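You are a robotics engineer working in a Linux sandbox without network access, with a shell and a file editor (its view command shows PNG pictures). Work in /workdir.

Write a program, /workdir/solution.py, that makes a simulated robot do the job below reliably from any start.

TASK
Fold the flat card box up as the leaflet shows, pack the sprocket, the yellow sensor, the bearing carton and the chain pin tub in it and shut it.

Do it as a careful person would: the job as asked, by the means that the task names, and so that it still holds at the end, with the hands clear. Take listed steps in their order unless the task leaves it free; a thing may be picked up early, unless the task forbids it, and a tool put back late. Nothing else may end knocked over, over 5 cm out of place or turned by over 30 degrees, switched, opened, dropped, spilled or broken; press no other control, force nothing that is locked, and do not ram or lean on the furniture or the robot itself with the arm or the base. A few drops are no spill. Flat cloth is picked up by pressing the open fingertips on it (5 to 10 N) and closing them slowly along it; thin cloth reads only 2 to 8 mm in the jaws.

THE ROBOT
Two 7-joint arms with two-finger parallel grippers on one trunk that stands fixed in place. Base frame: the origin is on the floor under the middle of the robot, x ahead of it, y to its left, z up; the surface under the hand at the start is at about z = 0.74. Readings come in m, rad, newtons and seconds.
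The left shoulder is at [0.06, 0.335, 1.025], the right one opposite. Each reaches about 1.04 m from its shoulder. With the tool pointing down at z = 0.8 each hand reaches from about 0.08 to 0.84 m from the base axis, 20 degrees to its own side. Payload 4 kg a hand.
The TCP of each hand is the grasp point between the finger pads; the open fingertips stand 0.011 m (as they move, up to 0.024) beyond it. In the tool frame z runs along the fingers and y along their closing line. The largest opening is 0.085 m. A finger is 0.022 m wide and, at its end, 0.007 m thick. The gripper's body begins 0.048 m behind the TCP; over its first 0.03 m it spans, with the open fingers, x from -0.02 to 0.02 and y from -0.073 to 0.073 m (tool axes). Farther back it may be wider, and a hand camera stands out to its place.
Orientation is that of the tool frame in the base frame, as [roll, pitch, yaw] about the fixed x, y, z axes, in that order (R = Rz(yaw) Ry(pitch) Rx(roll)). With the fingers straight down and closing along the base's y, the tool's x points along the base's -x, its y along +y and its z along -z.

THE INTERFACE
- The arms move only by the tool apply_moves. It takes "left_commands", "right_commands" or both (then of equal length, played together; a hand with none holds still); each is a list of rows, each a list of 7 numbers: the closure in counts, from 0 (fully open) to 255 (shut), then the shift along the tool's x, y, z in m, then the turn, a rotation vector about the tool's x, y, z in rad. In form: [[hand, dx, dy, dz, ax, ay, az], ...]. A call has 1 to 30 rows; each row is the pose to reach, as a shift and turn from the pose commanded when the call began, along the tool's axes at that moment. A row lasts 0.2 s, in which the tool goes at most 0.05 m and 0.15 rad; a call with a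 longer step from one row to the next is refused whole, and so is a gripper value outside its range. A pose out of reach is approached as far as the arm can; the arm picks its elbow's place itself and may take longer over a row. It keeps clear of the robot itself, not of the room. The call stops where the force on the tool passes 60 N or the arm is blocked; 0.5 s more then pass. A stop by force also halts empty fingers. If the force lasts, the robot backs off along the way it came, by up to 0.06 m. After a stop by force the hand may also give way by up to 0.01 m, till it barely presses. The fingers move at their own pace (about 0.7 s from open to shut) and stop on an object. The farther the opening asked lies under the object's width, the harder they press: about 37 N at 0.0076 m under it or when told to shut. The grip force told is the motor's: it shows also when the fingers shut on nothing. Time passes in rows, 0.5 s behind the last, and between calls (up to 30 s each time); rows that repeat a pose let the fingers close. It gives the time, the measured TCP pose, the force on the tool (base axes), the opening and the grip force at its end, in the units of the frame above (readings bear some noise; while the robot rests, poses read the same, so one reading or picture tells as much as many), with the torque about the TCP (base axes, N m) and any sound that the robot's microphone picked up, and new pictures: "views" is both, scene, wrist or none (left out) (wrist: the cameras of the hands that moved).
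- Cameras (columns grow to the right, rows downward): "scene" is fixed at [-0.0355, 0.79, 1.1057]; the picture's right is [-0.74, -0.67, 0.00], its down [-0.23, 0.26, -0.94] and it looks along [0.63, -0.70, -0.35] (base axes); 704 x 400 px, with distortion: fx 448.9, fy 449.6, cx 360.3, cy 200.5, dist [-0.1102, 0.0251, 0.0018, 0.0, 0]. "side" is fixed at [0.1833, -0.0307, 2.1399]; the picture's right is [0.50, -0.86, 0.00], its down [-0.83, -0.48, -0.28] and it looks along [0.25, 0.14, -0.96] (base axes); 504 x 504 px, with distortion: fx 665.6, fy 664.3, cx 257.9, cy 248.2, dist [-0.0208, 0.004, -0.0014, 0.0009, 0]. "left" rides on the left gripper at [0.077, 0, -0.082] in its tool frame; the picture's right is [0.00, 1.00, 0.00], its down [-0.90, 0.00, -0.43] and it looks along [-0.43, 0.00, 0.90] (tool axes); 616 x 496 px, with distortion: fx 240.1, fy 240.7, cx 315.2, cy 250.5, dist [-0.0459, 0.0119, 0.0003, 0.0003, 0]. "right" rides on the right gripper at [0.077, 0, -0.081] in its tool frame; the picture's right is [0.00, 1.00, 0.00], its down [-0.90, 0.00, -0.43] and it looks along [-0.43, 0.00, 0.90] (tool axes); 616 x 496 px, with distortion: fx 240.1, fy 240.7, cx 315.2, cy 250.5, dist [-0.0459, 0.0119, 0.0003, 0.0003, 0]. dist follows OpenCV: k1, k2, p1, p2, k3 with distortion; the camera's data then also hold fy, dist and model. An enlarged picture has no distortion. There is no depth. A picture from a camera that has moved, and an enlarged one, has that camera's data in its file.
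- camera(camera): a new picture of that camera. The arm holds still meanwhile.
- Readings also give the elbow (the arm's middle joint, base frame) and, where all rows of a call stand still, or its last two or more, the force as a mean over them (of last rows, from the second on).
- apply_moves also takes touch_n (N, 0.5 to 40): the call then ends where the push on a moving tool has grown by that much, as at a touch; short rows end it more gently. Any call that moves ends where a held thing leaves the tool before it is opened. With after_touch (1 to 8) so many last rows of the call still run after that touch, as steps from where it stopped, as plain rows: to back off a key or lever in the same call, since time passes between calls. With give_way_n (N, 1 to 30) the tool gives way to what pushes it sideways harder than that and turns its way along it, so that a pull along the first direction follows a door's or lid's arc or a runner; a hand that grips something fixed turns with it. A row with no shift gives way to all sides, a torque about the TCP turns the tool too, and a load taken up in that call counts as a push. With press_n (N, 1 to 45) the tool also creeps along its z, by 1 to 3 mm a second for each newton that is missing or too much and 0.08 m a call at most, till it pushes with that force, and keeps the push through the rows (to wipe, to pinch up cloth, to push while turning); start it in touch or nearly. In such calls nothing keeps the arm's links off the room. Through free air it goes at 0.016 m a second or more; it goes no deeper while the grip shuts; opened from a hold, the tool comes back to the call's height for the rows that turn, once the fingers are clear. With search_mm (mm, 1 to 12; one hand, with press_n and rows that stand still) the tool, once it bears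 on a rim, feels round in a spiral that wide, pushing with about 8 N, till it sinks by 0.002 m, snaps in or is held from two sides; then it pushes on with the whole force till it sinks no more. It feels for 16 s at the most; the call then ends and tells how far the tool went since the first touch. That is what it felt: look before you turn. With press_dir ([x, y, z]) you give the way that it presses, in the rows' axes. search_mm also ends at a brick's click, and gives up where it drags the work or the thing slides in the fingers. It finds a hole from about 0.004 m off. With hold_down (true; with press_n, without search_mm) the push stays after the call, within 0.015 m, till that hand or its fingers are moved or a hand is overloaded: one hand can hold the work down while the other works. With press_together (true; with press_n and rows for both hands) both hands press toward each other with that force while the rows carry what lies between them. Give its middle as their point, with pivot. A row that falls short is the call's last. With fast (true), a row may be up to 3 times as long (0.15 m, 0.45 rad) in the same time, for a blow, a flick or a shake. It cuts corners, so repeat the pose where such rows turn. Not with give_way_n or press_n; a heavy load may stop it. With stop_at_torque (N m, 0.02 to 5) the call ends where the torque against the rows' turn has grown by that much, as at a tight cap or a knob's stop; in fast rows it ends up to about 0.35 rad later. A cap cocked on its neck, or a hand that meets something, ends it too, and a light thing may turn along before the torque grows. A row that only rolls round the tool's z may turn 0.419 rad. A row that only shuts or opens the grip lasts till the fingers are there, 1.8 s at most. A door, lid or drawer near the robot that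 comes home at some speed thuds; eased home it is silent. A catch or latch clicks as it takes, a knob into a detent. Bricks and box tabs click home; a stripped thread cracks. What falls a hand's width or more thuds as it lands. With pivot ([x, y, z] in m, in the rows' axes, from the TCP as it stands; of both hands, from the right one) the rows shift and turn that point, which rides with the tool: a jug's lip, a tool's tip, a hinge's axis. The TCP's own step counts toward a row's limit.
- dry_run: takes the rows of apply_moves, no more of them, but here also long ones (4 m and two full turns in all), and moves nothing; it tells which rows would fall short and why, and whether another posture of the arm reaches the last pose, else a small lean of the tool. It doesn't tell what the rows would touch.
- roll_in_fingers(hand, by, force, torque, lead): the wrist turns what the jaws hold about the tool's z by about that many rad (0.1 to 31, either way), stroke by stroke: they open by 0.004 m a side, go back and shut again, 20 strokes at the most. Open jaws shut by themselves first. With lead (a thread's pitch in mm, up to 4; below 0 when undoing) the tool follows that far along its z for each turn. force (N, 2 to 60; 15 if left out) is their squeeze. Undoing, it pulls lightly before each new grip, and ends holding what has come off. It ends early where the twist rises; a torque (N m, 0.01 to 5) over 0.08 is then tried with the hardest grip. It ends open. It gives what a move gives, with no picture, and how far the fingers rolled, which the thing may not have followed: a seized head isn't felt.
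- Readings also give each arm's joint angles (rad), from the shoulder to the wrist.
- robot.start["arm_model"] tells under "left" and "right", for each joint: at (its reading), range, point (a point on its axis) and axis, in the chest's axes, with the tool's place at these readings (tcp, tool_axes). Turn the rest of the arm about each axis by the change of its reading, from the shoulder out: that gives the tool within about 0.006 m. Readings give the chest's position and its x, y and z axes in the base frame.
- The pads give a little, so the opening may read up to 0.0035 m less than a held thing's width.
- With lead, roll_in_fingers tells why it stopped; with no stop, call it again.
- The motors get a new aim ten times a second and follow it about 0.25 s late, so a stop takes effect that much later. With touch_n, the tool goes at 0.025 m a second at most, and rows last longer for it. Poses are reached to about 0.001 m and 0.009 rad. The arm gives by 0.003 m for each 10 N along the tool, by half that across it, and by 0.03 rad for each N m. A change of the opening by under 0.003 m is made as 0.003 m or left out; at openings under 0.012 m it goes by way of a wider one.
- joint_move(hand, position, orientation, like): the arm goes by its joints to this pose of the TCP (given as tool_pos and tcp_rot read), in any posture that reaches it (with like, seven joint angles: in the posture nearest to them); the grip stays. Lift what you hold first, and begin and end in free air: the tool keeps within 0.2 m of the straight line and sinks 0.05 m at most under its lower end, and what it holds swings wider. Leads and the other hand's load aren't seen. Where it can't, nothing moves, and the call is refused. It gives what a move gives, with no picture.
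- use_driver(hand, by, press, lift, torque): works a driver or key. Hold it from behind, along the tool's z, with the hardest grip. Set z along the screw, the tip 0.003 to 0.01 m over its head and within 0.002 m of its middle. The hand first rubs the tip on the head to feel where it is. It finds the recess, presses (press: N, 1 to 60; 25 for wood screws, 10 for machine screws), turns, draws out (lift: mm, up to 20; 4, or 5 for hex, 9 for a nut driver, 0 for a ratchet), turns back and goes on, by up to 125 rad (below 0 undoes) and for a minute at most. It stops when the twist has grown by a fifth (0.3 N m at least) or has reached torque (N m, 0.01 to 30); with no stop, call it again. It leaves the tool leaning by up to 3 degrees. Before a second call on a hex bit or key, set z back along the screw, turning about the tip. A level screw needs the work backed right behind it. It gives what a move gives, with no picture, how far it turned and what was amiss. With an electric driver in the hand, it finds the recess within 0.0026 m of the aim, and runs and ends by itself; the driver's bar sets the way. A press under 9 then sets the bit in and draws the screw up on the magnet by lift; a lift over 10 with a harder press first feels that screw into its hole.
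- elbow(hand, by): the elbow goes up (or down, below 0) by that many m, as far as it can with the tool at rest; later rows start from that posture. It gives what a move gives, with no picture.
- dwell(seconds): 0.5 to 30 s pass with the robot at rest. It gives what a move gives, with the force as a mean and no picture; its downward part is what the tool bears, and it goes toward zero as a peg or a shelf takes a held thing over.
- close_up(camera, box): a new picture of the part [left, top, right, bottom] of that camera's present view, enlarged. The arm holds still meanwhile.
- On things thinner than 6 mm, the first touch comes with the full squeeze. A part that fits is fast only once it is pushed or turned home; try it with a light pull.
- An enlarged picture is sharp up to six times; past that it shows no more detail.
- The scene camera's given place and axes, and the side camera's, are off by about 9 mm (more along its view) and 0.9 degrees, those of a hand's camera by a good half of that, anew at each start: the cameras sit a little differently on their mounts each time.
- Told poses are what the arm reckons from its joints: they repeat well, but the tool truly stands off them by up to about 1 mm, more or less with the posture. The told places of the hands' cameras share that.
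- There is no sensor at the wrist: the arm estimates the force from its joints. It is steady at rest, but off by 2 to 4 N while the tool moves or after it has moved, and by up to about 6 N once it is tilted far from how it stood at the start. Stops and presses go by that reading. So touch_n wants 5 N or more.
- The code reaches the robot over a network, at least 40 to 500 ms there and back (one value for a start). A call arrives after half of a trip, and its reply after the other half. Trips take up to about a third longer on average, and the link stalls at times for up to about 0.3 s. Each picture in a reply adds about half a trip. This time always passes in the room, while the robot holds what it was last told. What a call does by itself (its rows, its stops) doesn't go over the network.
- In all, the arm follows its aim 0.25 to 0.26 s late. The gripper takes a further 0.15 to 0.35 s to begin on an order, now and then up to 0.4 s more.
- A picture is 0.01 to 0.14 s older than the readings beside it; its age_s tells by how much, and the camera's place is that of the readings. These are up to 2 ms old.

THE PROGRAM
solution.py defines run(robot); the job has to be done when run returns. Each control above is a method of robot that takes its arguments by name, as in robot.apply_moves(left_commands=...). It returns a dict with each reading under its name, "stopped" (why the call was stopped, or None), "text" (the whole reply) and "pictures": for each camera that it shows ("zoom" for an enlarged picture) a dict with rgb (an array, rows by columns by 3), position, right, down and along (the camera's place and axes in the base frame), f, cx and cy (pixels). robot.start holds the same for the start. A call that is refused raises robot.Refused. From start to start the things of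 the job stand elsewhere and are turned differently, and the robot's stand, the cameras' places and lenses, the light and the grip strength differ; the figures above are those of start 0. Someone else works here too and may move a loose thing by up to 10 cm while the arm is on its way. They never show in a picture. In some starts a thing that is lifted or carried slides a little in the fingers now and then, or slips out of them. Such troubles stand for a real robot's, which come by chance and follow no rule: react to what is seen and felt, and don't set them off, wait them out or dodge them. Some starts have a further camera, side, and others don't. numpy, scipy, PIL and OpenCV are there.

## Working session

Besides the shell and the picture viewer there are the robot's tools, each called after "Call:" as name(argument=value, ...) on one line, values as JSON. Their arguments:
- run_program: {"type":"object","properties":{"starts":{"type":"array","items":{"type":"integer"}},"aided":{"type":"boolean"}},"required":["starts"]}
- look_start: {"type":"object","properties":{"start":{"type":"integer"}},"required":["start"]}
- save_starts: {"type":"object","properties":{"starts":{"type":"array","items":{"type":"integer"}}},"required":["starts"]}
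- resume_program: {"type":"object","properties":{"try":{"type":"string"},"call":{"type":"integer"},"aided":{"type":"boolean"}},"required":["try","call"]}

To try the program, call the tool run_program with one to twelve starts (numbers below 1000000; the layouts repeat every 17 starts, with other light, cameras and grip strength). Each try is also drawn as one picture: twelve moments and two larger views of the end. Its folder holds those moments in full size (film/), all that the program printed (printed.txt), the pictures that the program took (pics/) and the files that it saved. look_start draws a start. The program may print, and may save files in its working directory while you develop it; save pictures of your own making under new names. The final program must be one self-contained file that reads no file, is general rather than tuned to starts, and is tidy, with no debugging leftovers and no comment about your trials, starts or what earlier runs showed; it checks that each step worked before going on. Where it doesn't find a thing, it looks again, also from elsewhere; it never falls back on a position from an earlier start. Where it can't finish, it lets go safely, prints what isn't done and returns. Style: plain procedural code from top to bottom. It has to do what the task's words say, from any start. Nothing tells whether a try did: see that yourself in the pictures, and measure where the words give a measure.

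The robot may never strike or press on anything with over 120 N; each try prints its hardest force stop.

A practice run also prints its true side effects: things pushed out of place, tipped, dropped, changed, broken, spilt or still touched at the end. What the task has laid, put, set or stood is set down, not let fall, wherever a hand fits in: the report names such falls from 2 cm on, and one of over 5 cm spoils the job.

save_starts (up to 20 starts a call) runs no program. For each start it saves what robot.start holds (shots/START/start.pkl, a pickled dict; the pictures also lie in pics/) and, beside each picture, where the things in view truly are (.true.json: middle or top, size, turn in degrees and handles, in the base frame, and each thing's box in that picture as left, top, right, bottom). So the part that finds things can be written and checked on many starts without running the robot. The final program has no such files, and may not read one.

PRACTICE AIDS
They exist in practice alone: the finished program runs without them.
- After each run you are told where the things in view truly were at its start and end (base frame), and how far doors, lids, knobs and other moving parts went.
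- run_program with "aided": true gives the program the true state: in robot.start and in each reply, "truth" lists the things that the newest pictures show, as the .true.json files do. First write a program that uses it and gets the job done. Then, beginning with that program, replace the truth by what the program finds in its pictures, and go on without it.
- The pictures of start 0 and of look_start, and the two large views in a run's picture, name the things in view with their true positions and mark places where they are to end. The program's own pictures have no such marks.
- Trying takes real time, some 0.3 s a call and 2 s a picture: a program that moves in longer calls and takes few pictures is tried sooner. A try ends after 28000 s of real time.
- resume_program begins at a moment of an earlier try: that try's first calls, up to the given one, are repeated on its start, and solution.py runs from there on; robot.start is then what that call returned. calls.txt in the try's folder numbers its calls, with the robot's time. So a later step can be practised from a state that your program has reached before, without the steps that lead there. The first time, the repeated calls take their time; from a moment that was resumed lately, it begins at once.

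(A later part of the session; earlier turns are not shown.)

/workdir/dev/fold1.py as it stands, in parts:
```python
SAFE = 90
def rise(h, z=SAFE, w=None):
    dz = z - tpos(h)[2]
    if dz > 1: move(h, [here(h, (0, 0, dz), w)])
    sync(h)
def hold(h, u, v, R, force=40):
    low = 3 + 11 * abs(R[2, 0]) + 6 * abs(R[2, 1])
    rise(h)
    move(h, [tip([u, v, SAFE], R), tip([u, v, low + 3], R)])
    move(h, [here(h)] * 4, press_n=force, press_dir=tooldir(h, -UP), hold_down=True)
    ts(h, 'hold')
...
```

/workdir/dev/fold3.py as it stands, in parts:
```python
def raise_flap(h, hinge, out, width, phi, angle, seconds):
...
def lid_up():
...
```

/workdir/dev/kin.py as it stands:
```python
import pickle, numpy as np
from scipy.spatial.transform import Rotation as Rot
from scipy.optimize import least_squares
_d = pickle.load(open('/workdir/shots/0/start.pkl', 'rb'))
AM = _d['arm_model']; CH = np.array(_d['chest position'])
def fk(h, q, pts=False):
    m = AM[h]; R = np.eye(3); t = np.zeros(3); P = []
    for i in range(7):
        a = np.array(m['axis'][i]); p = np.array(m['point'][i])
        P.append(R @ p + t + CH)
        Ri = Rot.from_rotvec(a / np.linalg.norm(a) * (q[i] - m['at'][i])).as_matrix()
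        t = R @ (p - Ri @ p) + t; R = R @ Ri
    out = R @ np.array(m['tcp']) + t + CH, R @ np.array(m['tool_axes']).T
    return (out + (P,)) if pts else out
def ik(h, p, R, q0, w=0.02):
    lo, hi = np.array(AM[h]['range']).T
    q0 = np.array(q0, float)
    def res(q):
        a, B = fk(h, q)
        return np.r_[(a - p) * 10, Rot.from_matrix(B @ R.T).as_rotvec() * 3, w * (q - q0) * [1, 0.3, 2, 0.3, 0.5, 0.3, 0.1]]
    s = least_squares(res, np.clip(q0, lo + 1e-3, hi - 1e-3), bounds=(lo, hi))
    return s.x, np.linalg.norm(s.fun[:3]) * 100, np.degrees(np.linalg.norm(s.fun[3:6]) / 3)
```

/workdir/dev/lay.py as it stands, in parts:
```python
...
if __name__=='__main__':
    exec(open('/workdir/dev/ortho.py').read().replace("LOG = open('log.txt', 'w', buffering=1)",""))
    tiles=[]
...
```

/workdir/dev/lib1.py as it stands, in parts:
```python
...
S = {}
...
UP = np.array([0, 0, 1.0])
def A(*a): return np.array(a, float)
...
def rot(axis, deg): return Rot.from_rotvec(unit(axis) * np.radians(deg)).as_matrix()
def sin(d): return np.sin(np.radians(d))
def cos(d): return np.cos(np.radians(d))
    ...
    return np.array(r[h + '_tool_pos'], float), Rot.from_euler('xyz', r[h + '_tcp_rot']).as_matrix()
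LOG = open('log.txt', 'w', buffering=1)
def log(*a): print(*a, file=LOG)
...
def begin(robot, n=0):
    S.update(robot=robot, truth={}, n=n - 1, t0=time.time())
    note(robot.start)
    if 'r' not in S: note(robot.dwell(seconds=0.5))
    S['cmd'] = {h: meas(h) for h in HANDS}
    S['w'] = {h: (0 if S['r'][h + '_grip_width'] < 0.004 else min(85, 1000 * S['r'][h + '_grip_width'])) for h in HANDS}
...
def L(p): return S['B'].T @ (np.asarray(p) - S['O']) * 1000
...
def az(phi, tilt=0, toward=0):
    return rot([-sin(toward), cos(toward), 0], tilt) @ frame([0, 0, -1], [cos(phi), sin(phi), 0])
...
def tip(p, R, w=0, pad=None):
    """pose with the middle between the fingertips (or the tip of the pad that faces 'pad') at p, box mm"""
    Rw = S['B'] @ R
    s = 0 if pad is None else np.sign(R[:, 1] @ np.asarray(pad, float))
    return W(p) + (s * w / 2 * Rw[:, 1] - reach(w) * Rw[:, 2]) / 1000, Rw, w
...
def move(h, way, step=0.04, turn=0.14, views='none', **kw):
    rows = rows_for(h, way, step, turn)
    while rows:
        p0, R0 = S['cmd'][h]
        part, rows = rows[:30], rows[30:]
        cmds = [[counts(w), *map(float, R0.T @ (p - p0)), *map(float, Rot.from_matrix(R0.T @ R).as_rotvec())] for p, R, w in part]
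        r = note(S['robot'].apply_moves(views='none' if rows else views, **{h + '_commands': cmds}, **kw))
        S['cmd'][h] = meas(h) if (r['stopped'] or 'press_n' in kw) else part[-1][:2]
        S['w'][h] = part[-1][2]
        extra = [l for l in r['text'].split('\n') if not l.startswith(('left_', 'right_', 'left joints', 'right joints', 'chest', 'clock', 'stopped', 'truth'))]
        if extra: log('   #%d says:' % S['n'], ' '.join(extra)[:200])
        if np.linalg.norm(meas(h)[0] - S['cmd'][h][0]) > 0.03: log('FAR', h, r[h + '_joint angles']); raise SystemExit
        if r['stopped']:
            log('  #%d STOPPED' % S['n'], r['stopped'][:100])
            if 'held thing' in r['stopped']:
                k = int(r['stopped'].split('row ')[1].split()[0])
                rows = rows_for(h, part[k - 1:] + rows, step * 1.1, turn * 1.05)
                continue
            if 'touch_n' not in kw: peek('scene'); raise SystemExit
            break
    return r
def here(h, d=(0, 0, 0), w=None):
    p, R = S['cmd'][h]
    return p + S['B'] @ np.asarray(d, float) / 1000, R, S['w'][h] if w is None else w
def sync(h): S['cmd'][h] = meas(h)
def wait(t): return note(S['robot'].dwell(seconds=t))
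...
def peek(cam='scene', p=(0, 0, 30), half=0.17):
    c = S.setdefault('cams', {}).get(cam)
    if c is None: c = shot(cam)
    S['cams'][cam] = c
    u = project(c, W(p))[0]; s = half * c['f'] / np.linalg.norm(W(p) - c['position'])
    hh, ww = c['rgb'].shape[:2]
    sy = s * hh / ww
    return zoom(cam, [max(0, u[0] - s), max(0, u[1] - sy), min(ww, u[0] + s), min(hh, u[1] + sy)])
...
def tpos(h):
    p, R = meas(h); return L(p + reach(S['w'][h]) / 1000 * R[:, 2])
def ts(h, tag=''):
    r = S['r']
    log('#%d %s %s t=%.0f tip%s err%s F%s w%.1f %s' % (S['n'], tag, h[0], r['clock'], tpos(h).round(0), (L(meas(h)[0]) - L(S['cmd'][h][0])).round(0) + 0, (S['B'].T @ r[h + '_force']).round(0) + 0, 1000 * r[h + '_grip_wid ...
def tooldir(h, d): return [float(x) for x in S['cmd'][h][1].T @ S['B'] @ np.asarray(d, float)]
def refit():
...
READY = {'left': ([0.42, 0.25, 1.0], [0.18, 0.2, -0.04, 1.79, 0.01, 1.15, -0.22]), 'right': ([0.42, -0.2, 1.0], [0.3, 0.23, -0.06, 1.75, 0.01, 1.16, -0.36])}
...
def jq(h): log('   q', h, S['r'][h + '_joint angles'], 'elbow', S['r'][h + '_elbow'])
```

View /workdir/tmp/lay.png

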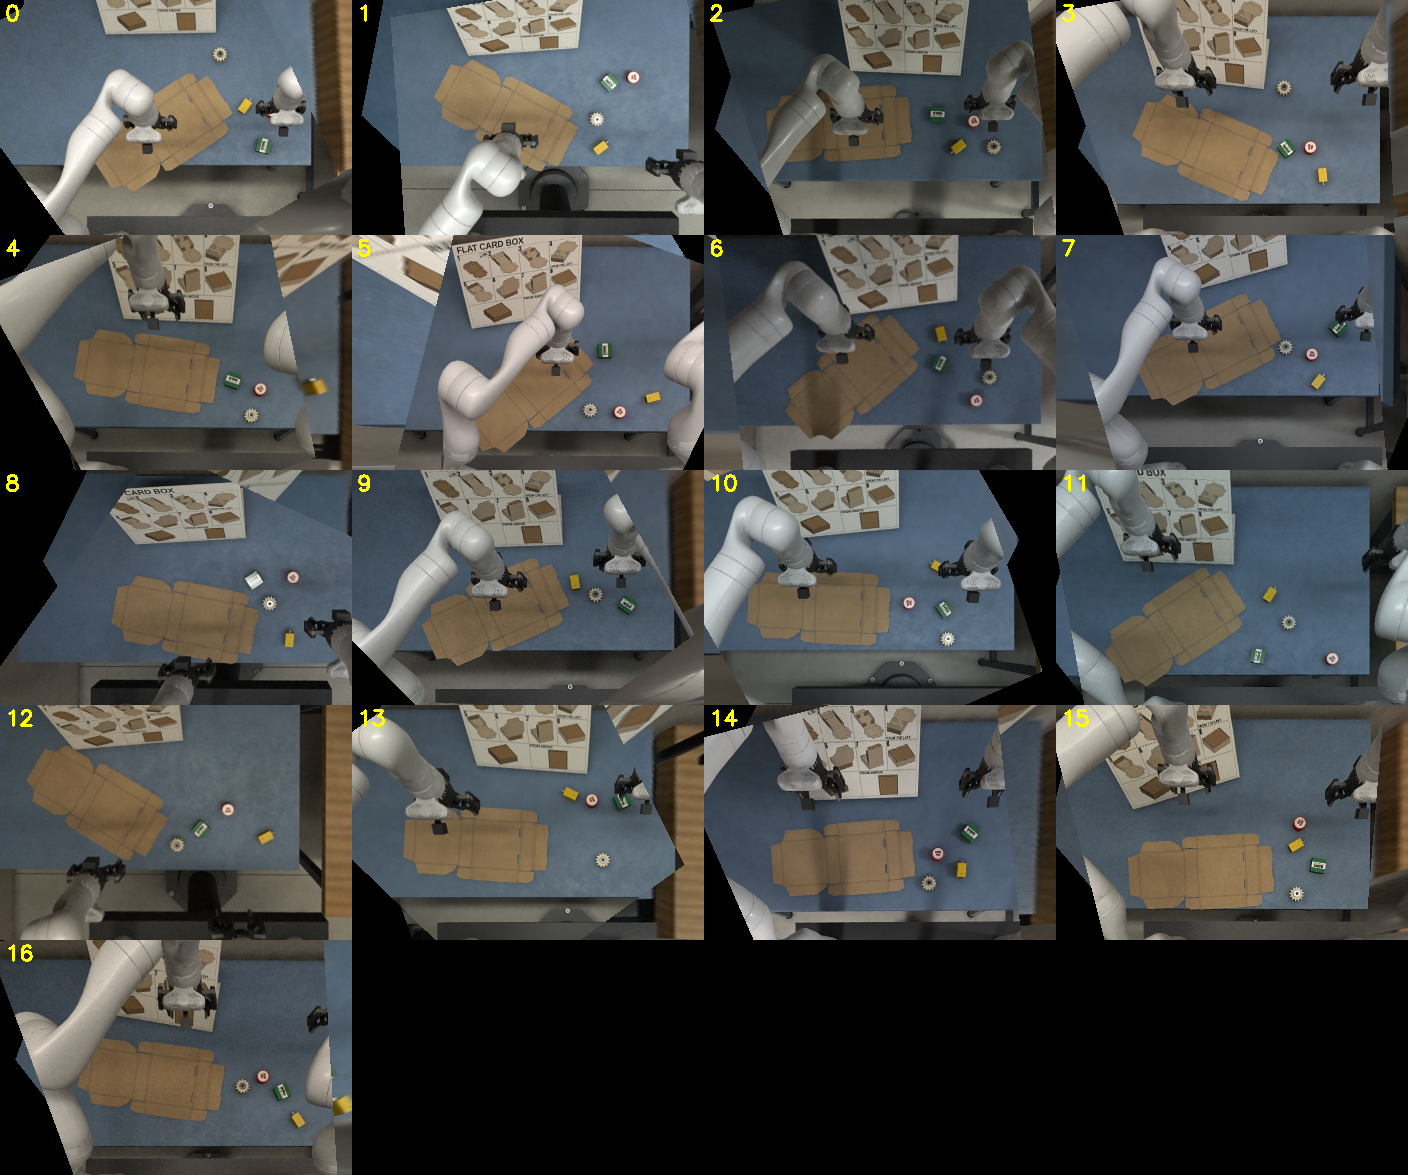

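```bash
cd /workdir && cat >> dev/fold3.py <<'E'
def drag(h, O, yaw, at=(0, 0), phi=0):
    rise(h); refit()
    f = lambda z: tip([*at, z], az(phi), 85)
    move(h, [f(SAFE), f(5)])
    move(h, [here(h)] * 5, press_n=12, press_dir=tooldir(h, -UP)); ts(h, 'on')
    z = tpos(h)[2]
    S['O'] = A(*O, 0.74); S['B'] = rot(UP, yaw)
    move(h, [here(h)] * 2 + [f(z)] * 3, step=0.012, turn=0.05, press_n=12, press_dir=tooldir(h, -UP), views='scene'); ts(h, 'dragged')
    rise(h); refit(); log(S['O'], S['truth']['flat card box']['yaw'])
def wings2():
    move('right', [here('right', (0, -60, 60))]); sync('right')
    move('left', [tip([0, 380, 130], az(90))])
    drag('right', (0.46, 0.06), 0)
    hold('right', -50, 215, az(0, 40, -110)); refit()
    raise_flap('left', (86, 235), (1, 0), 41, 90, 156, 10)
    move('left', [tip([0, 380, 130], az(0))])
    hold('right', 0, 190, az(0, 35, -100)); refit()
    raise_flap('left', (0, 310), (0, 1), 40, 0, 175, 10)
    peek('scene', (0, 200, 30))
E
cat > dev/r1.py <<'E'
def run(robot):
    begin(robot, 138); refit(); wings2(); lid_up()
E
./mk lib1 fold1 fold2 fold3 r1
```

```text
ok
```

Call:
resume_program(try="024_start4", call=138, aided=true)

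```text
start 4: the program ran to its end; ended at 293 s after 2 calls; force stops 0; side effects: none; picture: runs/025_start4/film.png
truly, at the start (base frame, m): flat card box middle [0.468, 0.154, 0.741], turned -9.0 degrees; sprocket middle [0.304, -0.171, 0.752], turned 46.0 degrees; flat card box inside top [0.468, 0.156, 0.743], turned -9.0 degrees; yellow sensor middle [0.442, -0.372, 0.75], turned -66.0 degrees; bearing carton middle [0.439, -0.1, 0.75], turned -109.0 degrees; chain pin tub middle [0.403, -0.204, 0.753], turned 39.0 degrees; flat card box right side middle [0.583, 0.137, 0.741], turned to 0.0 degrees (shut 90.0, open 0.0); flat card box right front ear middle [0.565, 0.021, 0.741], turned to -0.0 degrees (shut 90.0, open 0.0); flat card box front wall middle [0.451, 0.04, 0.741], turned to -0.0 degrees (shut 90.0, open 0.0); leaflet middle [0.767, 0.11, 0.873], turned -92.0 degrees; flat card box wall top middle [0.447, 0.013, 0.741], turned to -0.0 degrees (shut 90.0, open 0.0); flat card box right back ear middle [0.599, 0.251, 0.741], turned to 0.0 degrees (shut 90.0, open 0.0); flat card box back wall middle [0.485, 0.269, 0.741], turned to -0.0 degrees (shut 90.0, open 0.0); flat card box inner wall middle [0.443, -0.014, 0.741], turned to 0.0 degrees (shut 90.0, open 0.0); flat card box left side middle [0.354, 0.172, 0.741], turned to 0.0 degrees (shut 90.0, open 0.0); flat card box left front ear middle [0.336, 0.055, 0.741], turned to -0.0 degrees (shut 90.0, open 0.0)
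truly, at the end (base frame, m): flat card box middle [0.473, 0.132, 0.742], turned -10.0 degrees; sprocket middle [0.304, -0.171, 0.752], turned 46.0 degrees; flat card box inside top [0.474, 0.133, 0.743], turned -10.0 degrees; yellow sensor middle [0.442, -0.372, 0.75], turned -66.0 degrees; bearing carton middle [0.439, -0.1, 0.75], turned -109.0 degrees; chain pin tub middle [0.403, -0.204, 0.753], turned 39.0 degrees; flat card box right back ear middle [0.553, 0.208, 0.766], turned to 86.6 degrees (shut 90.0, open 0.0); flat card box back wall middle [0.494, 0.246, 0.742], turned to -0.1 degrees (shut 90.0, open 0.0); flat card box lid middle [0.514, 0.354, 0.741], turned to 0.1 degrees (shut 90.0, open 0.0); flat card box right lid wing middle [0.619, 0.338, 0.742], turned to 0.4 degrees (shut 90.0, open 0.0); flat card box left lid wing middle [0.429, 0.373, 0.76], turned to 91.1 degrees (shut 90.0, open 0.0); flat card box left back ear middle [0.426, 0.232, 0.765], turned to 86.1 degrees (shut 90.0, open 0.0); flat card box lid flap middle [0.533, 0.459, 0.742], turned to 0.4 degrees (shut 90.0, open 0.0); flat card box right side middle [0.564, 0.115, 0.766], turned to 89.4 degrees (shut 90.0, open 0.0); flat card box left side middle [0.383, 0.148, 0.766], turned to 90.0 degrees (shut 90.0, open 0.0); flat card box right front ear middle [0.519, 0.034, 0.766], turned to 89.6 degrees (shut 90.0, open 0.0)
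truly, parts that move: flat card box right side turns from 90 (shut) to 0 (open) degrees: 0 at the start, 0 to 89.6 on the way, 89.4 at the end; flat card box right front ear turns from 90 (shut) to 0 (open) degrees: -0 at the start, -0 to 90.1 on the way, 89.6 at the end; flat card box front wall turns from 90 (shut) to 0 (open) degrees: -0 at the start, -0 to 90.6 on the way, 89.4 at the end; flat card box wall top turns from 90 (shut) to 0 (open) degrees: -0 at the start, -0 to 91.5 on the way, 91.5 at the end; flat card box right back ear turns from 90 (shut) to 0 (open) degrees: 0 at the start, 0 to 86.6 on the way, 86.6 at the end; flat card box back wall turns from 90 (shut) to 0 (open) degrees: -0 at the start, -0.1 to 0.5 on the way, -0.1 at the end; flat card box inner wall turns from 90 (shut) to 0 (open) degrees: 0 at the start, 0 to 100.9 on the way, 87.6 at the end; flat card box left side turns from 90 (shut) to 0 (open) degrees: 0 at the start, 0 to 90.2 on the way, 90 at the end
```

```bash
cd /workdir && ./lg; ./mos
```

```text
runs/025_start4 14:05:09
FAR right [0.599, 1.168, -0.241, 0.977, -0.562, 0.648, -0.41]
180_scene 181_scene Traceback (most recent call last):
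  File "/workdir/./mos", line 11, in <module>
    H=max(i.shape[0] for i in ims); ims=[cv2.copyMakeBorder(i,0,H-i.shape[0],0,0,0) for i in ims]
ValueError: max() iterable argument is empty
```

```bash
cd /workdir && python3 - <<'E'
s=open('dev/fold3.py').read()
s=s.replace("move('right', [here('right', (0, -60, 60))]); sync('right')","S['far'] = 1; move('right', [here('right', (0, 0, 40))]); sync('right'); ts('right'); move('right', [here('right', (0, -60, 60))]); sync('right'); ts('right'); S['far'] = 0.03")
open('dev/fold3.py','w').write(s)
s=open('dev/lib1.py').read()
s=s.replace("> 0.03: log('FAR'","> S.get('far', 0.03): log('FAR'")
open('dev/lib1.py','w').write(s)
E
./mk lib1 fold1 fold2 fold3 r1
```

```text
ok
```

Call:
resume_program(try="024_start4", call=138, aided=true)

```text
start 4: the program ran to its end; ended at 346 s after 26 calls; force stops 0; side effects: none; picture: runs/026_start4/film.png
truly, at the start (base frame, m): flat card box middle [0.468, 0.154, 0.741], turned -9.0 degrees; sprocket middle [0.304, -0.171, 0.752], turned 46.0 degrees; flat card box inside top [0.468, 0.156, 0.743], turned -9.0 degrees; yellow sensor middle [0.442, -0.372, 0.75], turned -66.0 degrees; bearing carton middle [0.439, -0.1, 0.75], turned -109.0 degrees; chain pin tub middle [0.403, -0.204, 0.753], turned 39.0 degrees; flat card box right side middle [0.583, 0.137, 0.741], turned to 0.0 degrees (shut 90.0, open 0.0); flat card box right front ear middle [0.565, 0.021, 0.741], turned to -0.0 degrees (shut 90.0, open 0.0); flat card box front wall middle [0.451, 0.04, 0.741], turned to -0.0 degrees (shut 90.0, open 0.0); leaflet middle [0.767, 0.11, 0.873], turned -92.0 degrees; flat card box wall top middle [0.447, 0.013, 0.741], turned to -0.0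 degrees (shut 90.0, open 0.0); flat card box right back ear middle [0.599, 0.251, 0.741], turned to 0.0 degrees (shut 90.0, open 0.0); flat card box back wall middle [0.485, 0.269, 0.741], turned to -0.0 degrees (shut 90.0, open 0.0); flat card box inner wall middle [0.443, -0.014, 0.741], turned to 0.0 degrees (shut 90.0, open 0.0); flat card box left side middle [0.354, 0.172, 0.741], turned to 0.0 degrees (shut 90.0, open 0.0); flat card box left front ear middle [0.336, 0.055, 0.741], turned to -0.0 degrees (shut 90.0, open 0.0)
truly, at the end (base frame, m): flat card box middle [0.465, 0.073, 0.742], turned -3.0 degrees; sprocket middle [0.304, -0.171, 0.752], turned 46.0 degrees; flat card box inside top [0.465, 0.075, 0.743], turned -3.0 degrees; yellow sensor middle [0.442, -0.372, 0.75], turned -66.0 degrees; bearing carton middle [0.439, -0.1, 0.75], turned -109.0 degrees; chain pin tub middle [0.403, -0.204, 0.753], turned 39.0 degrees; flat card box left lid wing middle [0.39, 0.307, 0.76], turned to 90.9 degrees (shut 90.0, open 0.0); flat card box lid middle [0.476, 0.299, 0.741], turned to 0.0 degrees (shut 90.0, open 0.0); flat card box left back ear middle [0.405, 0.167, 0.765], turned to 85.8 degrees (shut 90.0, open 0.0); flat card box back wall middle [0.471, 0.189, 0.742], turned to -0.1 degrees (shut 90.0, open 0.0); flat card box right lid wing middle [0.563, 0.298, 0.76], turned to 90.2 degrees (shut 90.0, open 0.0); flat card box lid flap middle [0.482, 0.405, 0.742], turned to 0.3 degrees (shut 90.0, open 0.0); flat card box right back ear middle [0.534, 0.16, 0.766], turned to 85.8 degrees (shut 90.0, open 0.0); flat card box left side middle [0.373, 0.078, 0.766], turned to 90.0 degrees (shut 90.0, open 0.0); flat card box right side middle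 [0.556, 0.069, 0.766], turned to 89.3 degrees (shut 90.0, open 0.0); flat card box inner wall middle [0.46, -0.011, 0.766], turned to 87.8 degrees (shut 90.0, open 0.0)
truly, parts that move: flat card box right side turns from 90 (shut) to 0 (open) degrees: 0 at the start, 0 to 89.4 on the way, 89.3 at the end; flat card box right front ear turns from 90 (shut) to 0 (open) degrees: -0 at the start, -0 to -0 on the way, -0 at the end; flat card box front wall turns from 90 (shut) to 0 (open) degrees: -0 at the start, -0 to 89.4 on the way, 89.4 at the end; flat card box wall top turns from 90 (shut) to 0 (open) degrees: -0 at the start, -0 to 91.5 on the way, 91.3 at the end; flat card box right back ear turns from 90 (shut) to 0 (open) degrees: 0 at the start, 0 to 86.3 on the way, 85.8 at the end; flat card box back wall turns from 90 (shut) to 0 (open) degrees: -0 at the start, -0.2 to -0 on the way, -0.1 at the end; flat card box inner wall turns from 90 (shut) to 0 (open) degrees: 0 at the start, 0 to 87.8 on the way, 87.8 at the end; flat card box left side turns from 90 (shut) to 0 (open) degrees: 0 at the start, 0 to 90 on the way, 90 at the end
```

```bash
cd /workdir && ./lg; ./mos
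```

```text
runs/026_start4 14:06:30
#140 r t=292 tip[44 207 12] err[0 0 0] F[-2 1 0] w0.0 IW=87.7 LBE=86.2 LLW=91.2 LS=90.0 RBE=86.3 RS=89.4 |[0 -0 2] y-9 t0
#141 r t=294 tip[44 148 72] err[0 0 0] F[-1 -1 1] w0.0 
#146 on r t=302 tip[1 1 1] err[0 0 0] F[-2 -4 13] w85.6 WT=91.5 |[-0 1 2] y-8 t0
#147 dragged r t=305 tip[2 5 2] err[0 0 0] F[1 5 14] w85.6 FW=89.4 |[4 15 1] y-3 t0
[0.4628 0.0717 0.74 ] -3.0
#152 hold r t=311 tip[-48 218 5] err[0 0 0] F[-6 -7 21] w0.0 |[0 0 2] y-3 t0
#155 edge l t=316 tip[107 236 3] err[5 0 1] F[8 0 0] w43.6 |[-0 -0 2] y-3 t0
#156 lifted l t=321 tip[89 235 28] err[0 0 0] F[2 0 1] w45.1 RLW=11.4 |[1 3 2] y-3 t0
#157 let go l t=322 tip[120 235 27] err[0 0 0] F[1 0 1] w42.5 |[1 3 2] y-3 t0
#160 over l t=328 tip[38 236 21] err[1 0 3] F[1 0 5] w42.9 RLW=149.8 |[-0 0 2] y-3 t0
#161 held l t=338 tip[38 236 21] err[1 1 2] F[1 0 4] w42.9 
#162 rest l t=341 tip[88 236 93] err[0 1 0] F[2 -1 0] w42.5 RLW=90.3 |[-0 0 2] y-3 t0
FAR right [0.859, 0.867, -0.202, 1.627, -0.347, -0.024, -0.637]
181_scene 182_scene 187_scene 190_scene 192_scene 196_scene 199_scene 200_scene 201_scene 203_scene 205_scene Traceback (most recent call last):
  File "/workdir/./mos", line 11, in <module>
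    H=max(i.shape[0] for i in ims); ims=[cv2.copyMakeBorder(i,0,H-i.shape[0],0,0,0) for i in ims]
ValueError: max() iterable argument is empty
```

```bash
cd /workdir && tail -n 16 runs/026_start4/calls.txt | cut -c1-260; grep -h " hold " runs/01[6-9]*/log.txt runs/02*/log.txt | cut -c1-120
```

```text
149 306.6 s camera
150 307.6 s apply_moves
151 310.0 s apply_moves
152 311.4 s apply_moves
153 311.6 s camera
154 314.3 s apply_moves
155 316.1 s apply_moves
156 321.1 s apply_moves
157 322.2 s apply_moves
158 322.4 s camera
159 324.3 s apply_moves
160 327.7 s apply_moves
161 338.4 s dwell
162 341.1 s apply_moves
163 344.2 s apply_moves
164 345.4 s apply_moves
#7 hold r t=24 tip[60.  1.  6.] err[0. 0. 0.] F[-6. -7. 27.] w0.0  |[-0. -0.  1.] y-9 t0
#21 hold r t=66 tip[-55.   2.   4.] err[0. 0. 0.] F[-5. -9. 32.] w0.0 
#37 hold r t=107 tip[  -0. -114.    3.] err[0. 0. 0.] F[-4. -8. 28.] w0.0  |[0. 1. 1.] y-9 t0
#52 hold l t=140 tip[  0. 115.   3.] err[0. 0. 0.] F[-4.  3. 29.] w0.0  |[  2. -34.   2.] y-4 t0
#54 hold l t=140 tip[  1. 115.   3.] err[0. 0. 0.] F[-6.  3. 36.] w0.0  |[ 34. -14.   1.] y-14 t0
#54 hold l t=142 tip[  0. 115.   3.] err[0. 0. 0.] F[-6.  2. 38.] w0.0 
#69 hold l t=174 tip[-0. 55.  3.] err[0. 0. 0.] F[-7.  3. 38.] w0.0 
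#128 hold r t=262 tip[ 56. 217.   5.] err[0. 0. 0.] F[-4. -6. 18.] w0.0 
#152 hold r t=311 tip[-48. 218.   5.] err[0. 0. 0.] F[-6. -7. 21.] w0.0  |[0. 0. 2.] y-3 t0
```

View /workdir/runs/026_start4/film.png

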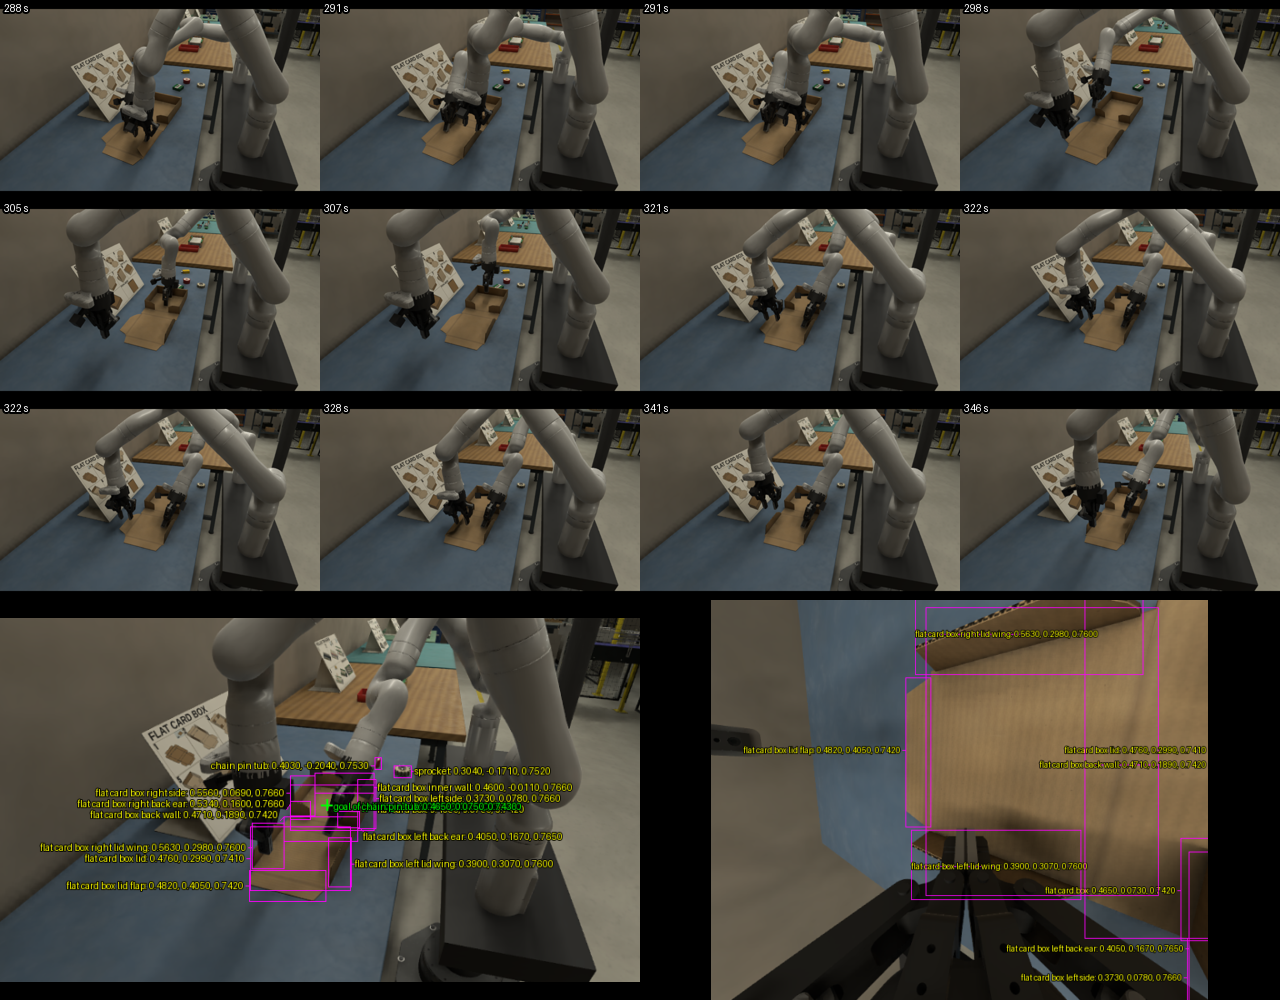

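```bash
cd /workdir && python3 - <<'E'
s=open('dev/fold1.py').read()
s=s.replace("""    dz = z - tpos(h)[2]
    if dz > 1: move(h, [here(h, (0, 0, dz), w)])
    sync(h)
""","""    S['far'] = 1
    for k in range(2):
        dz = z - tpos(h)[2]
        if dz > 1 + 8 * k: move(h, [here(h, (0, 0, dz), w)])
        sync(h)
    S['far'] = 0.03
""")
open('dev/fold1.py','w').write(s)
E
cat > dev/r1.py <<'E'
def run(robot):
    begin(robot, 163); refit()
    hold('right', 0, 190, az(0, 35, -100)); refit()
    raise_flap('left', (0, 310), (0, 1), 40, 0, 175, 10)
    peek('scene', (0, 200, 30))
    lid_up()
E
./mk lib1 fold1 fold2 fold3 r1
```

```text
ok
```

Call:
resume_program(try="026_start4", call=163, aided=true)

```text
start 4: the program ran to its end; ended at 401 s after 29 calls; force stops 0; side effects: spares box is still touched; picture: runs/027_start4/film.png
truly, at the start (base frame, m): flat card box middle [0.468, 0.154, 0.741], turned -9.0 degrees; sprocket middle [0.304, -0.171, 0.752], turned 46.0 degrees; flat card box inside top [0.468, 0.156, 0.743], turned -9.0 degrees; yellow sensor middle [0.442, -0.372, 0.75], turned -66.0 degrees; bearing carton middle [0.439, -0.1, 0.75], turned -109.0 degrees; chain pin tub middle [0.403, -0.204, 0.753], turned 39.0 degrees; flat card box right side middle [0.583, 0.137, 0.741], turned to 0.0 degrees (shut 90.0, open 0.0); flat card box right front ear middle [0.565, 0.021, 0.741], turned to -0.0 degrees (shut 90.0, open 0.0); flat card box front wall middle [0.451, 0.04, 0.741], turned to -0.0 degrees (shut 90.0, open 0.0); leaflet middle [0.767, 0.11, 0.873], turned -92.0 degrees; flat card box wall top middle [0.447, 0.013, 0.741], turned to -0.0 degrees (shut 90.0, open 0.0); flat card box right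 back ear middle [0.599, 0.251, 0.741], turned to 0.0 degrees (shut 90.0, open 0.0); flat card box back wall middle [0.485, 0.269, 0.741], turned to -0.0 degrees (shut 90.0, open 0.0); flat card box inner wall middle [0.443, -0.014, 0.741], turned to 0.0 degrees (shut 90.0, open 0.0); flat card box left side middle [0.354, 0.172, 0.741], turned to 0.0 degrees (shut 90.0, open 0.0); flat card box left front ear middle [0.336, 0.055, 0.741], turned to -0.0 degrees (shut 90.0, open 0.0)
truly, at the end (base frame, m): flat card box middle [0.468, 0.078, 0.741], turned -3.0 degrees; sprocket middle [0.304, -0.171, 0.752], turned 46.0 degrees; flat card box inside top [0.468, 0.08, 0.743], turned -3.0 degrees; yellow sensor middle [0.442, -0.372, 0.75], turned -66.0 degrees; bearing carton middle [0.439, -0.1, 0.75], turned -109.0 degrees; chain pin tub middle [0.403, -0.204, 0.753], turned 39.0 degrees; flat card box inner wall middle [0.464, -0.006, 0.766], turned to 87.9 degrees (shut 90.0, open 0.0); flat card box front wall middle [0.464, -0.014, 0.766], turned to 89.4 degrees (shut 90.0, open 0.0); flat card box wall top middle [0.464, -0.01, 0.789], turned to 91.2 degrees (shut 90.0, open 0.0); flat card box right side middle [0.56, 0.073, 0.766], turned to 89.3 degrees (shut 90.0, open 0.0); flat card box left side middle [0.377, 0.083, 0.766], turned to 89.9 degrees (shut 90.0, open 0.0); flat card box right front ear middle [0.526, -0.013, 0.766], turned to 89.6 degrees (shut 90.0, open 0.0); flat card box lid flap middle [0.483, 0.376, 0.817], turned to 91.3 degrees (shut 90.0, open 0.0); flat card box right back ear middle [0.538, 0.165, 0.766], turned to 85.8 degrees (shut 90.0, open 0.0); flat card box left back ear middle [0.408, 0.171, 0.765], turned to 85.8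 degrees (shut 90.0, open 0.0); flat card box back wall middle [0.474, 0.194, 0.745], turned to 7.7 degrees (shut 90.0, open 0.0)
truly, parts that move: flat card box right side turns from 90 (shut) to 0 (open) degrees: 0 at the start, 0 to 89.4 on the way, 89.3 at the end; flat card box right front ear turns from 90 (shut) to 0 (open) degrees: -0 at the start, -0 to 89.6 on the way, 89.6 at the end; flat card box front wall turns from 90 (shut) to 0 (open) degrees: -0 at the start, -0 to 89.4 on the way, 89.4 at the end; flat card box wall top turns from 90 (shut) to 0 (open) degrees: -0 at the start, -0 to 91.5 on the way, 91.2 at the end; flat card box right back ear turns from 90 (shut) to 0 (open) degrees: 0 at the start, 0 to 86.3 on the way, 85.8 at the end; flat card box back wall turns from 90 (shut) to 0 (open) degrees: -0 at the start, -0.2 to 7.7 on the way, 7.7 at the end; flat card box inner wall turns from 90 (shut) to 0 (open) degrees: 0 at the start, 0 to 87.9 on the way, 87.9 at the end; flat card box left side turns from 90 (shut) to 0 (open) degrees: 0 at the start, 0 to 90 on the way, 89.9 at the end
```

```bash
cd /workdir && ./lg; ./mos
```

```text
runs/027_start4 14:09:12
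#168 hold r t=350 tip[1 193 4] err[0 0 0] F[-4 -5 21] w0.0 IW=87.8 LBE=85.8 LLW=90.9 LS=90.0 RBE=85.8 RLW=90.3 RS=89.3 |[-0 -0 2] y-3 t0
#171 edge l t=354 tip[1 331 4] err[1 6 1] F[1 9 2] w44.4 |[-0 0 2] y-3 t0
#172 lifted l t=358 tip[1 319 31] err[0 0 0] F[-1 11 8] w44.4 LF=45.8 |[1 1 2] y-3 t0
#173 let go l t=359 tip[1 342 28] err[0 0 0] F[1 -1 1] w41.6 LF=18.7 |[1 2 2] y-3 t0
#176 over l t=364 tip[0 260 10] err[0 1 2] F[0 3 4] w42.5 LF=172.0 WT=91.3 |[-0 0 2] y-3 t0
#177 held l t=375 tip[0 260 10] err[0 1 1] F[1 2 4] w42.5 
#178 rest l t=378 tip[-1 310 92] err[-1 -1 0] F[1 -1 2] w41.6 LF=103.2 |[1 1 2] y-3 t0
#184 hold r t=385 tip[1 -9 2] err[0 0 0] F[-6 -9 32] w0.0 |[1 1 2] y-3 t0
#187 pinch l t=388 tip[-1 312 14] err[-1 3 0] F[1 3 1] w3.3 FW=89.4 LF=94.0 |[-0 0 1] y-3 t0
#188 carry l t=391 tip[-1 227 171] err[-1 0 -1] F[2 1 -3] w3.3 lid=26.7 LF=87.3 |[1 1 1] y-3 t0
#191 rest l t=401 tip[-1 256 163] err[-1 -1 0] F[2 0 -1] w34.8 BW=7.7 lid=9.2 LF=91.3 |[1 2 1] y-3 t0
211_scene 216_scene 219_scene 220_scene 221_scene 223_scene 225_scene 226_scene 227_zoom 232_scene 234_scene 235_scene 236_zoom 238_scene 239_zoom 
```

View /workdir/tmp/m.png

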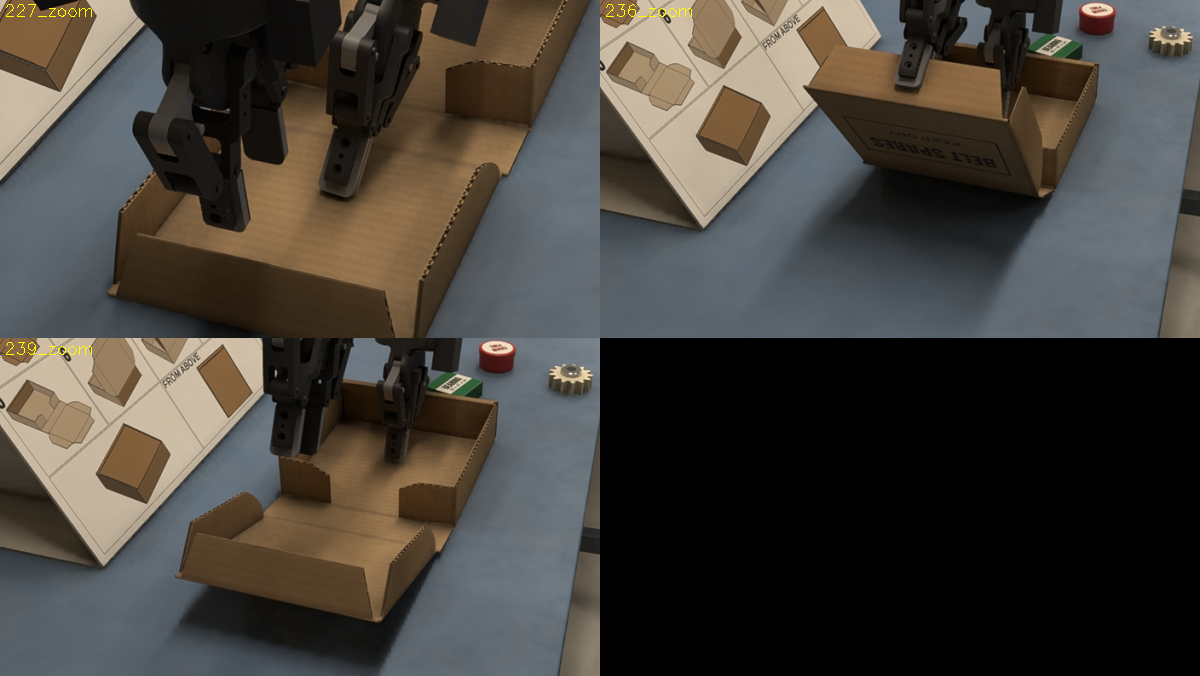

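```bash
cd /workdir && cat > tmp/k1.py <<'E'
import sys; sys.path.insert(0,'/workdir/dev')
exec(open('/workdir/dev/lib1.py').read().replace("LOG = open('log.txt', 'w', buffering=1)",""))
from kin import *
print(np.array(AM['left']['range']).T)
for O in ((0.38,0.08),(0.46,0.08),(0.53,0.08)):
  S['O']=A(*O,0.74); S['B']=np.eye(3)
  for U in (-86,86):
    q=np.array(READY['left'][1])
    print(O,U)
    for a in (0,30,60,75,90):
        s,n=143.5,20
        p,R,w=tip([U,91.5+s*cos(a)-n*sin(a),1.5+s*sin(a)+n*cos(a)],az(90,45-a,90))
        q,e,r=ik('left',p,R,q); print('  ',a,q.round(2),round(e,1),round(r,1))
E
python3 tmp/k1.py
```

```text
[[-3.0543 -2.1991 -3.0543  0.0349 -3.0543 -2.042  -3.0543]
 [ 3.0543  2.1991  3.0543  2.5307  3.0543  2.042   3.0543]]
(0.38, 0.08) -86
   0 [-0.69  0.82  0.1   2.28 -0.83  0.87  0.02] 0.0 0.0
   30 [-0.18  0.23 -0.    2.45 -0.49  0.57 -0.95] 0.0 0.0
   60 [ 0.56  0.23 -0.14  2.19  0.3   0.91 -2.48] 0.0 0.0
   75 [ 0.78  0.44 -0.18  1.97  0.39  1.21 -2.76] 0.0 0.0
   90 [ 0.92  0.69 -0.2   1.72  0.43  1.51 -2.9 ] 0.0 0.0
(0.38, 0.08) 86
   0 [-0.48  0.91  0.04  1.81 -0.82  1.06 -0.41] 0.0 0.0
   30 [-0.11  0.51 -0.01  1.93 -0.37  0.77 -1.19] 0.0 0.0
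   60 [ 0.39  0.51 -0.07  1.74  0.31  1.04 -2.2 ] 0.0 0.0
   75 [ 0.59  0.66 -0.09  1.55  0.47  1.32 -2.45] 0.0 0.0
   90 [ 0.74  0.87 -0.11  1.3   0.58  1.62 -2.57] 0.0 0.0
(0.46, 0.08) -86
   0 [-0.57  0.84  0.07  2.08 -0.84  0.96 -0.19] 0.0 0.0
   30 [-0.14  0.36 -0.    2.22 -0.44  0.65 -1.07] 0.0 0.0
   60 [ 0.46  0.36 -0.1   2.    0.32  0.95 -2.34] 0.0 0.0
   75 [ 0.68  0.53 -0.13  1.8   0.44  1.25 -2.61] 0.0 0.0
   90 [ 0.83  0.76 -0.15  1.55  0.51  1.55 -2.75] 0.0 0.0
(0.46, 0.08) 86
   0 [-0.42  0.99  0.01  1.53 -0.79  1.16 -0.6 ] 0.0 0.0
   30 [-0.1   0.64 -0.02  1.65 -0.33  0.89 -1.27] 0.0 0.0
   60 [ 0.34  0.65 -0.05  1.47  0.3   1.14 -2.1 ] 0.0 0.0
   75 [ 0.53  0.79 -0.07  1.27  0.49  1.41 -2.31] 0.0 0.0
   90 [ 0.67  1.   -0.08  1.    0.62  1.71 -2.4 ] 0.0 0.0
(0.53, 0.08) -86
   0 [-0.49  0.89  0.04  1.88 -0.83  1.04 -0.36] 0.0 0.0
   30 [-0.12  0.47 -0.01  2.   -0.39  0.74 -1.16] 0.0 0.0
   60 [ 0.4   0.47 -0.08  1.81  0.32  1.01 -2.23] 0.0 0.0
   75 [ 0.61  0.62 -0.1   1.61  0.47  1.3  -2.49] 0.0 0.0
   90 [ 0.76  0.84 -0.12  1.37  0.56  1.6  -2.61] 0.0 0.0
(0.53, 0.08) 86
   0 [-0.38  1.1  -0.01  1.25 -0.76  1.25 -0.77] 0.0 0.0
   30 [-0.09  0.78 -0.02  1.37 -0.29  1.03 -1.34] 0.0 0.0
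   60 [ 0.31  0.79 -0.04  1.18  0.29  1.27 -2.01] 0.0 0.0
   75 [ 0.48  0.93 -0.05  0.96  0.49  1.53 -2.18] 0.0 0.0
   90 [ 0.63  1.17 -0.05  0.62  0.67  1.84 -2.21] 0.0 0.0
```

```bash
cd /workdir && cat > dev/fold4.py <<'E'
def lid_up():
    hold('right', 35, -30, az(0, 30, -100)); refit()
    h = 'left'
    def m(a, w=0, n=20, s=143.5):
        return tip([-84.5, 91.5 + s * cos(a) - n * sin(a), 1.5 + s * sin(a) + n * cos(a)], az(90, 35 - a, 90), w)
    move(h, [m(0, 30, 90, 190), m(0, 30)])
    move(h, [m(0)] * 5, views='scene'); ts(h, 'pinch')
    move(h, [m(a) for a in np.arange(5, 71, 5)], views='scene'); ts(h, 'carry'); jq(h)
    peek('scene', (0, 150, 80), 0.25)
    wait(5)
    move(h, [m(a) for a in (60, 50, 42)] + [m(42, 30)] * 4 + [m(42, 30, 75)], views='scene'); ts(h, 'rest'); sync(h)
    peek('scene', (0, 150, 80), 0.25)
def back_up():
    h = 'left'
    f = lambda v, z: tip([0, v, z], az(90))
    move(h, [f(180, 240), f(330, 200), f(330, 90)])
    move(h, [f(91.5 + 218 * cos(a) + 12, 218 * sin(a) - 30) for a in np.arange(30, 91, 10)] + [f(100, 188)], step=0.02, views='scene'); ts(h, 'back wall')
    peek('scene', (0, 150, 80), 0.25)
    wait(10)
    move(h, [f(91.5 + 218 * cos(a) + 16, 218 * sin(a) - 30) for a in np.arange(80, 39, -10)], step=0.03, views='scene'); ts(h, 'rest')
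    peek('scene', (0, 150, 80), 0.25)
def pack():
    h = 'right'
    rise(h); refit()
    spots = {'sprocket': (-40, -38), 'yellow sensor': (40, -38), 'bearing carton': (-40, 38), 'chain pin tub': (40, 38)}
    for n, spot in spots.items():
        move(h, [tip([-30, -200, 170], az(0), 85)], views='both')
        t = S['truth'][n]; c = L(t['centre']); log(t)
        yaw = t['yaw'] - np.degrees(np.arctan2(S['B'][1, 0], S['B'][0, 0]))
        phi = 0 if n in ('sprocket', 'chain pin tub') else (yaw + 45) % 90 - 45 if n == 'bearing carton' else (yaw + 90 + 70) % 180 - 70
        move(h, [tip([c[0], c[1], 70], az(phi), 85), tip([c[0], c[1], 11], az(phi), 85)])
        move(h, [here(h, w=0)] * 5 + [here(h, (0, 0, 75), 0)], views='wrist'); ts(h, n)
        p = lambda z, w=0: (tip([*spot, z], az(0), 85)[0], S['B'] @ az(0), w)
        w = 1000 * S['r']['right_grip_width'] + 12
        move(h, [p(86), p(16)]); move(h, [p(13)] + [p(13, w)] * 4 + [p(90, w)], views='both'); ts(h, 'set')
    peek()
E
cat > dev/r1.py <<'E'
def run(robot):
    begin(robot, 178); refit()
    lid_up(); back_up(); pack()
E
./mk lib1 fold1 fold2 fold3 fold4 r1
```

```text
ok
```

Call:
resume_program(try="027_start4", call=178, aided=true)

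```text
start 4: the program ran to its end; ended at 478 s after 44 calls; force stops 0; side effects: none; picture: runs/028_start4/film.png
truly, at the start (base frame, m): flat card box middle [0.468, 0.154, 0.741], turned -9.0 degrees; sprocket middle [0.304, -0.171, 0.752], turned 46.0 degrees; flat card box inside top [0.468, 0.156, 0.743], turned -9.0 degrees; yellow sensor middle [0.442, -0.372, 0.75], turned -66.0 degrees; bearing carton middle [0.439, -0.1, 0.75], turned -109.0 degrees; chain pin tub middle [0.403, -0.204, 0.753], turned 39.0 degrees; flat card box right side middle [0.583, 0.137, 0.741], turned to 0.0 degrees (shut 90.0, open 0.0); flat card box right front ear middle [0.565, 0.021, 0.741], turned to -0.0 degrees (shut 90.0, open 0.0); flat card box front wall middle [0.451, 0.04, 0.741], turned to -0.0 degrees (shut 90.0, open 0.0); leaflet middle [0.767, 0.11, 0.873], turned -92.0 degrees; flat card box wall top middle [0.447, 0.013, 0.741], turned to -0.0 degrees (shut 90.0, open 0.0); flat card box right back ear middle [0.599, 0.251, 0.741], turned to 0.0 degrees (shut 90.0, open 0.0); flat card box back wall middle [0.485, 0.269, 0.741], turned to -0.0 degrees (shut 90.0, open 0.0); flat card box inner wall middle [0.443, -0.014, 0.741], turned to 0.0 degrees (shut 90.0, open 0.0); flat card box left side middle [0.354, 0.172, 0.741], turned to 0.0 degrees (shut 90.0, open 0.0); flat card box left front ear middle [0.336, 0.055, 0.741], turned to -0.0 degrees (shut 90.0, open 0.0)
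truly, at the end (base frame, m): flat card box middle [0.466, 0.059, 0.741], turned -3.0 degrees; sprocket middle [0.426, 0.026, 0.755], turned 46.0 degrees; flat card box inside top [0.466, 0.061, 0.743], turned -3.0 degrees; yellow sensor middle [0.506, 0.026, 0.753], turned -93.0 degrees; bearing carton middle [0.43, 0.106, 0.753], turned -93.0 degrees; chain pin tub middle [0.51, 0.102, 0.756], turned 39.0 degrees; flat card box lid flap middle [0.479, 0.32, 0.873], turned to 103.1 degrees (shut 90.0, open 0.0); flat card box right back ear middle [0.535, 0.146, 0.766], turned to 86.3 degrees (shut 90.0, open 0.0); flat card box right side middle [0.558, 0.055, 0.766], turned to 89.8 degrees (shut 90.0, open 0.0); flat card box lid middle [0.476, 0.266, 0.809], turned to 18.2 degrees (shut 90.0, open 0.0); flat card box back wall middle [0.472, 0.174, 0.749], turned to 18.6 degrees (shut 90.0, open 0.0); flat card box right lid wing middle [0.563, 0.253, 0.826], turned to 90.2 degrees (shut 90.0, open 0.0); flat card box left lid wing middle [0.389, 0.261, 0.826], turned to 90.0 degrees (shut 90.0, open 0.0); flat card box left back ear middle [0.406, 0.153, 0.765], turned to 84.0 degrees (shut 90.0, open 0.0); flat card box wall top middle [0.462, -0.029, 0.789], turned to 94.3 degrees (shut 90.0, open 0.0); flat card box right front ear middle [0.524, -0.032, 0.766], turned to 89.6 degrees (shut 90.0, open 0.0)
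truly, parts that move: flat card box right side turns from 90 (shut) to 0 (open) degrees: 0 at the start, 0 to 89.8 on the way, 89.8 at the end; flat card box right front ear turns from 90 (shut) to 0 (open) degrees: -0 at the start, -0 to 90.1 on the way, 89.6 at the end; flat card box front wall turns from 90 (shut) to 0 (open) degrees: -0 at the start, -0 to 90.6 on the way, 89.4 at the end; flat card box wall top turns from 90 (shut) to 0 (open) degrees: -0 at the start, -0 to 95 on the way, 94.3 at the end; flat card box right back ear turns from 90 (shut) to 0 (open) degrees: 0 at the start, 0 to 88 on the way, 86.3 at the end; flat card box back wall turns from 90 (shut) to 0 (open) degrees: -0 at the start, -0.2 to 23.5 on the way, 18.6 at the end; flat card box inner wall turns from 90 (shut) to 0 (open) degrees: 0 at the start, 0 to 87.9 on the way, 84.8 at the end; flat card box left side turns from 90 (shut) to 0 (open) degrees: 0 at the start, 0 to 90 on the way, 89.9 at the end
```

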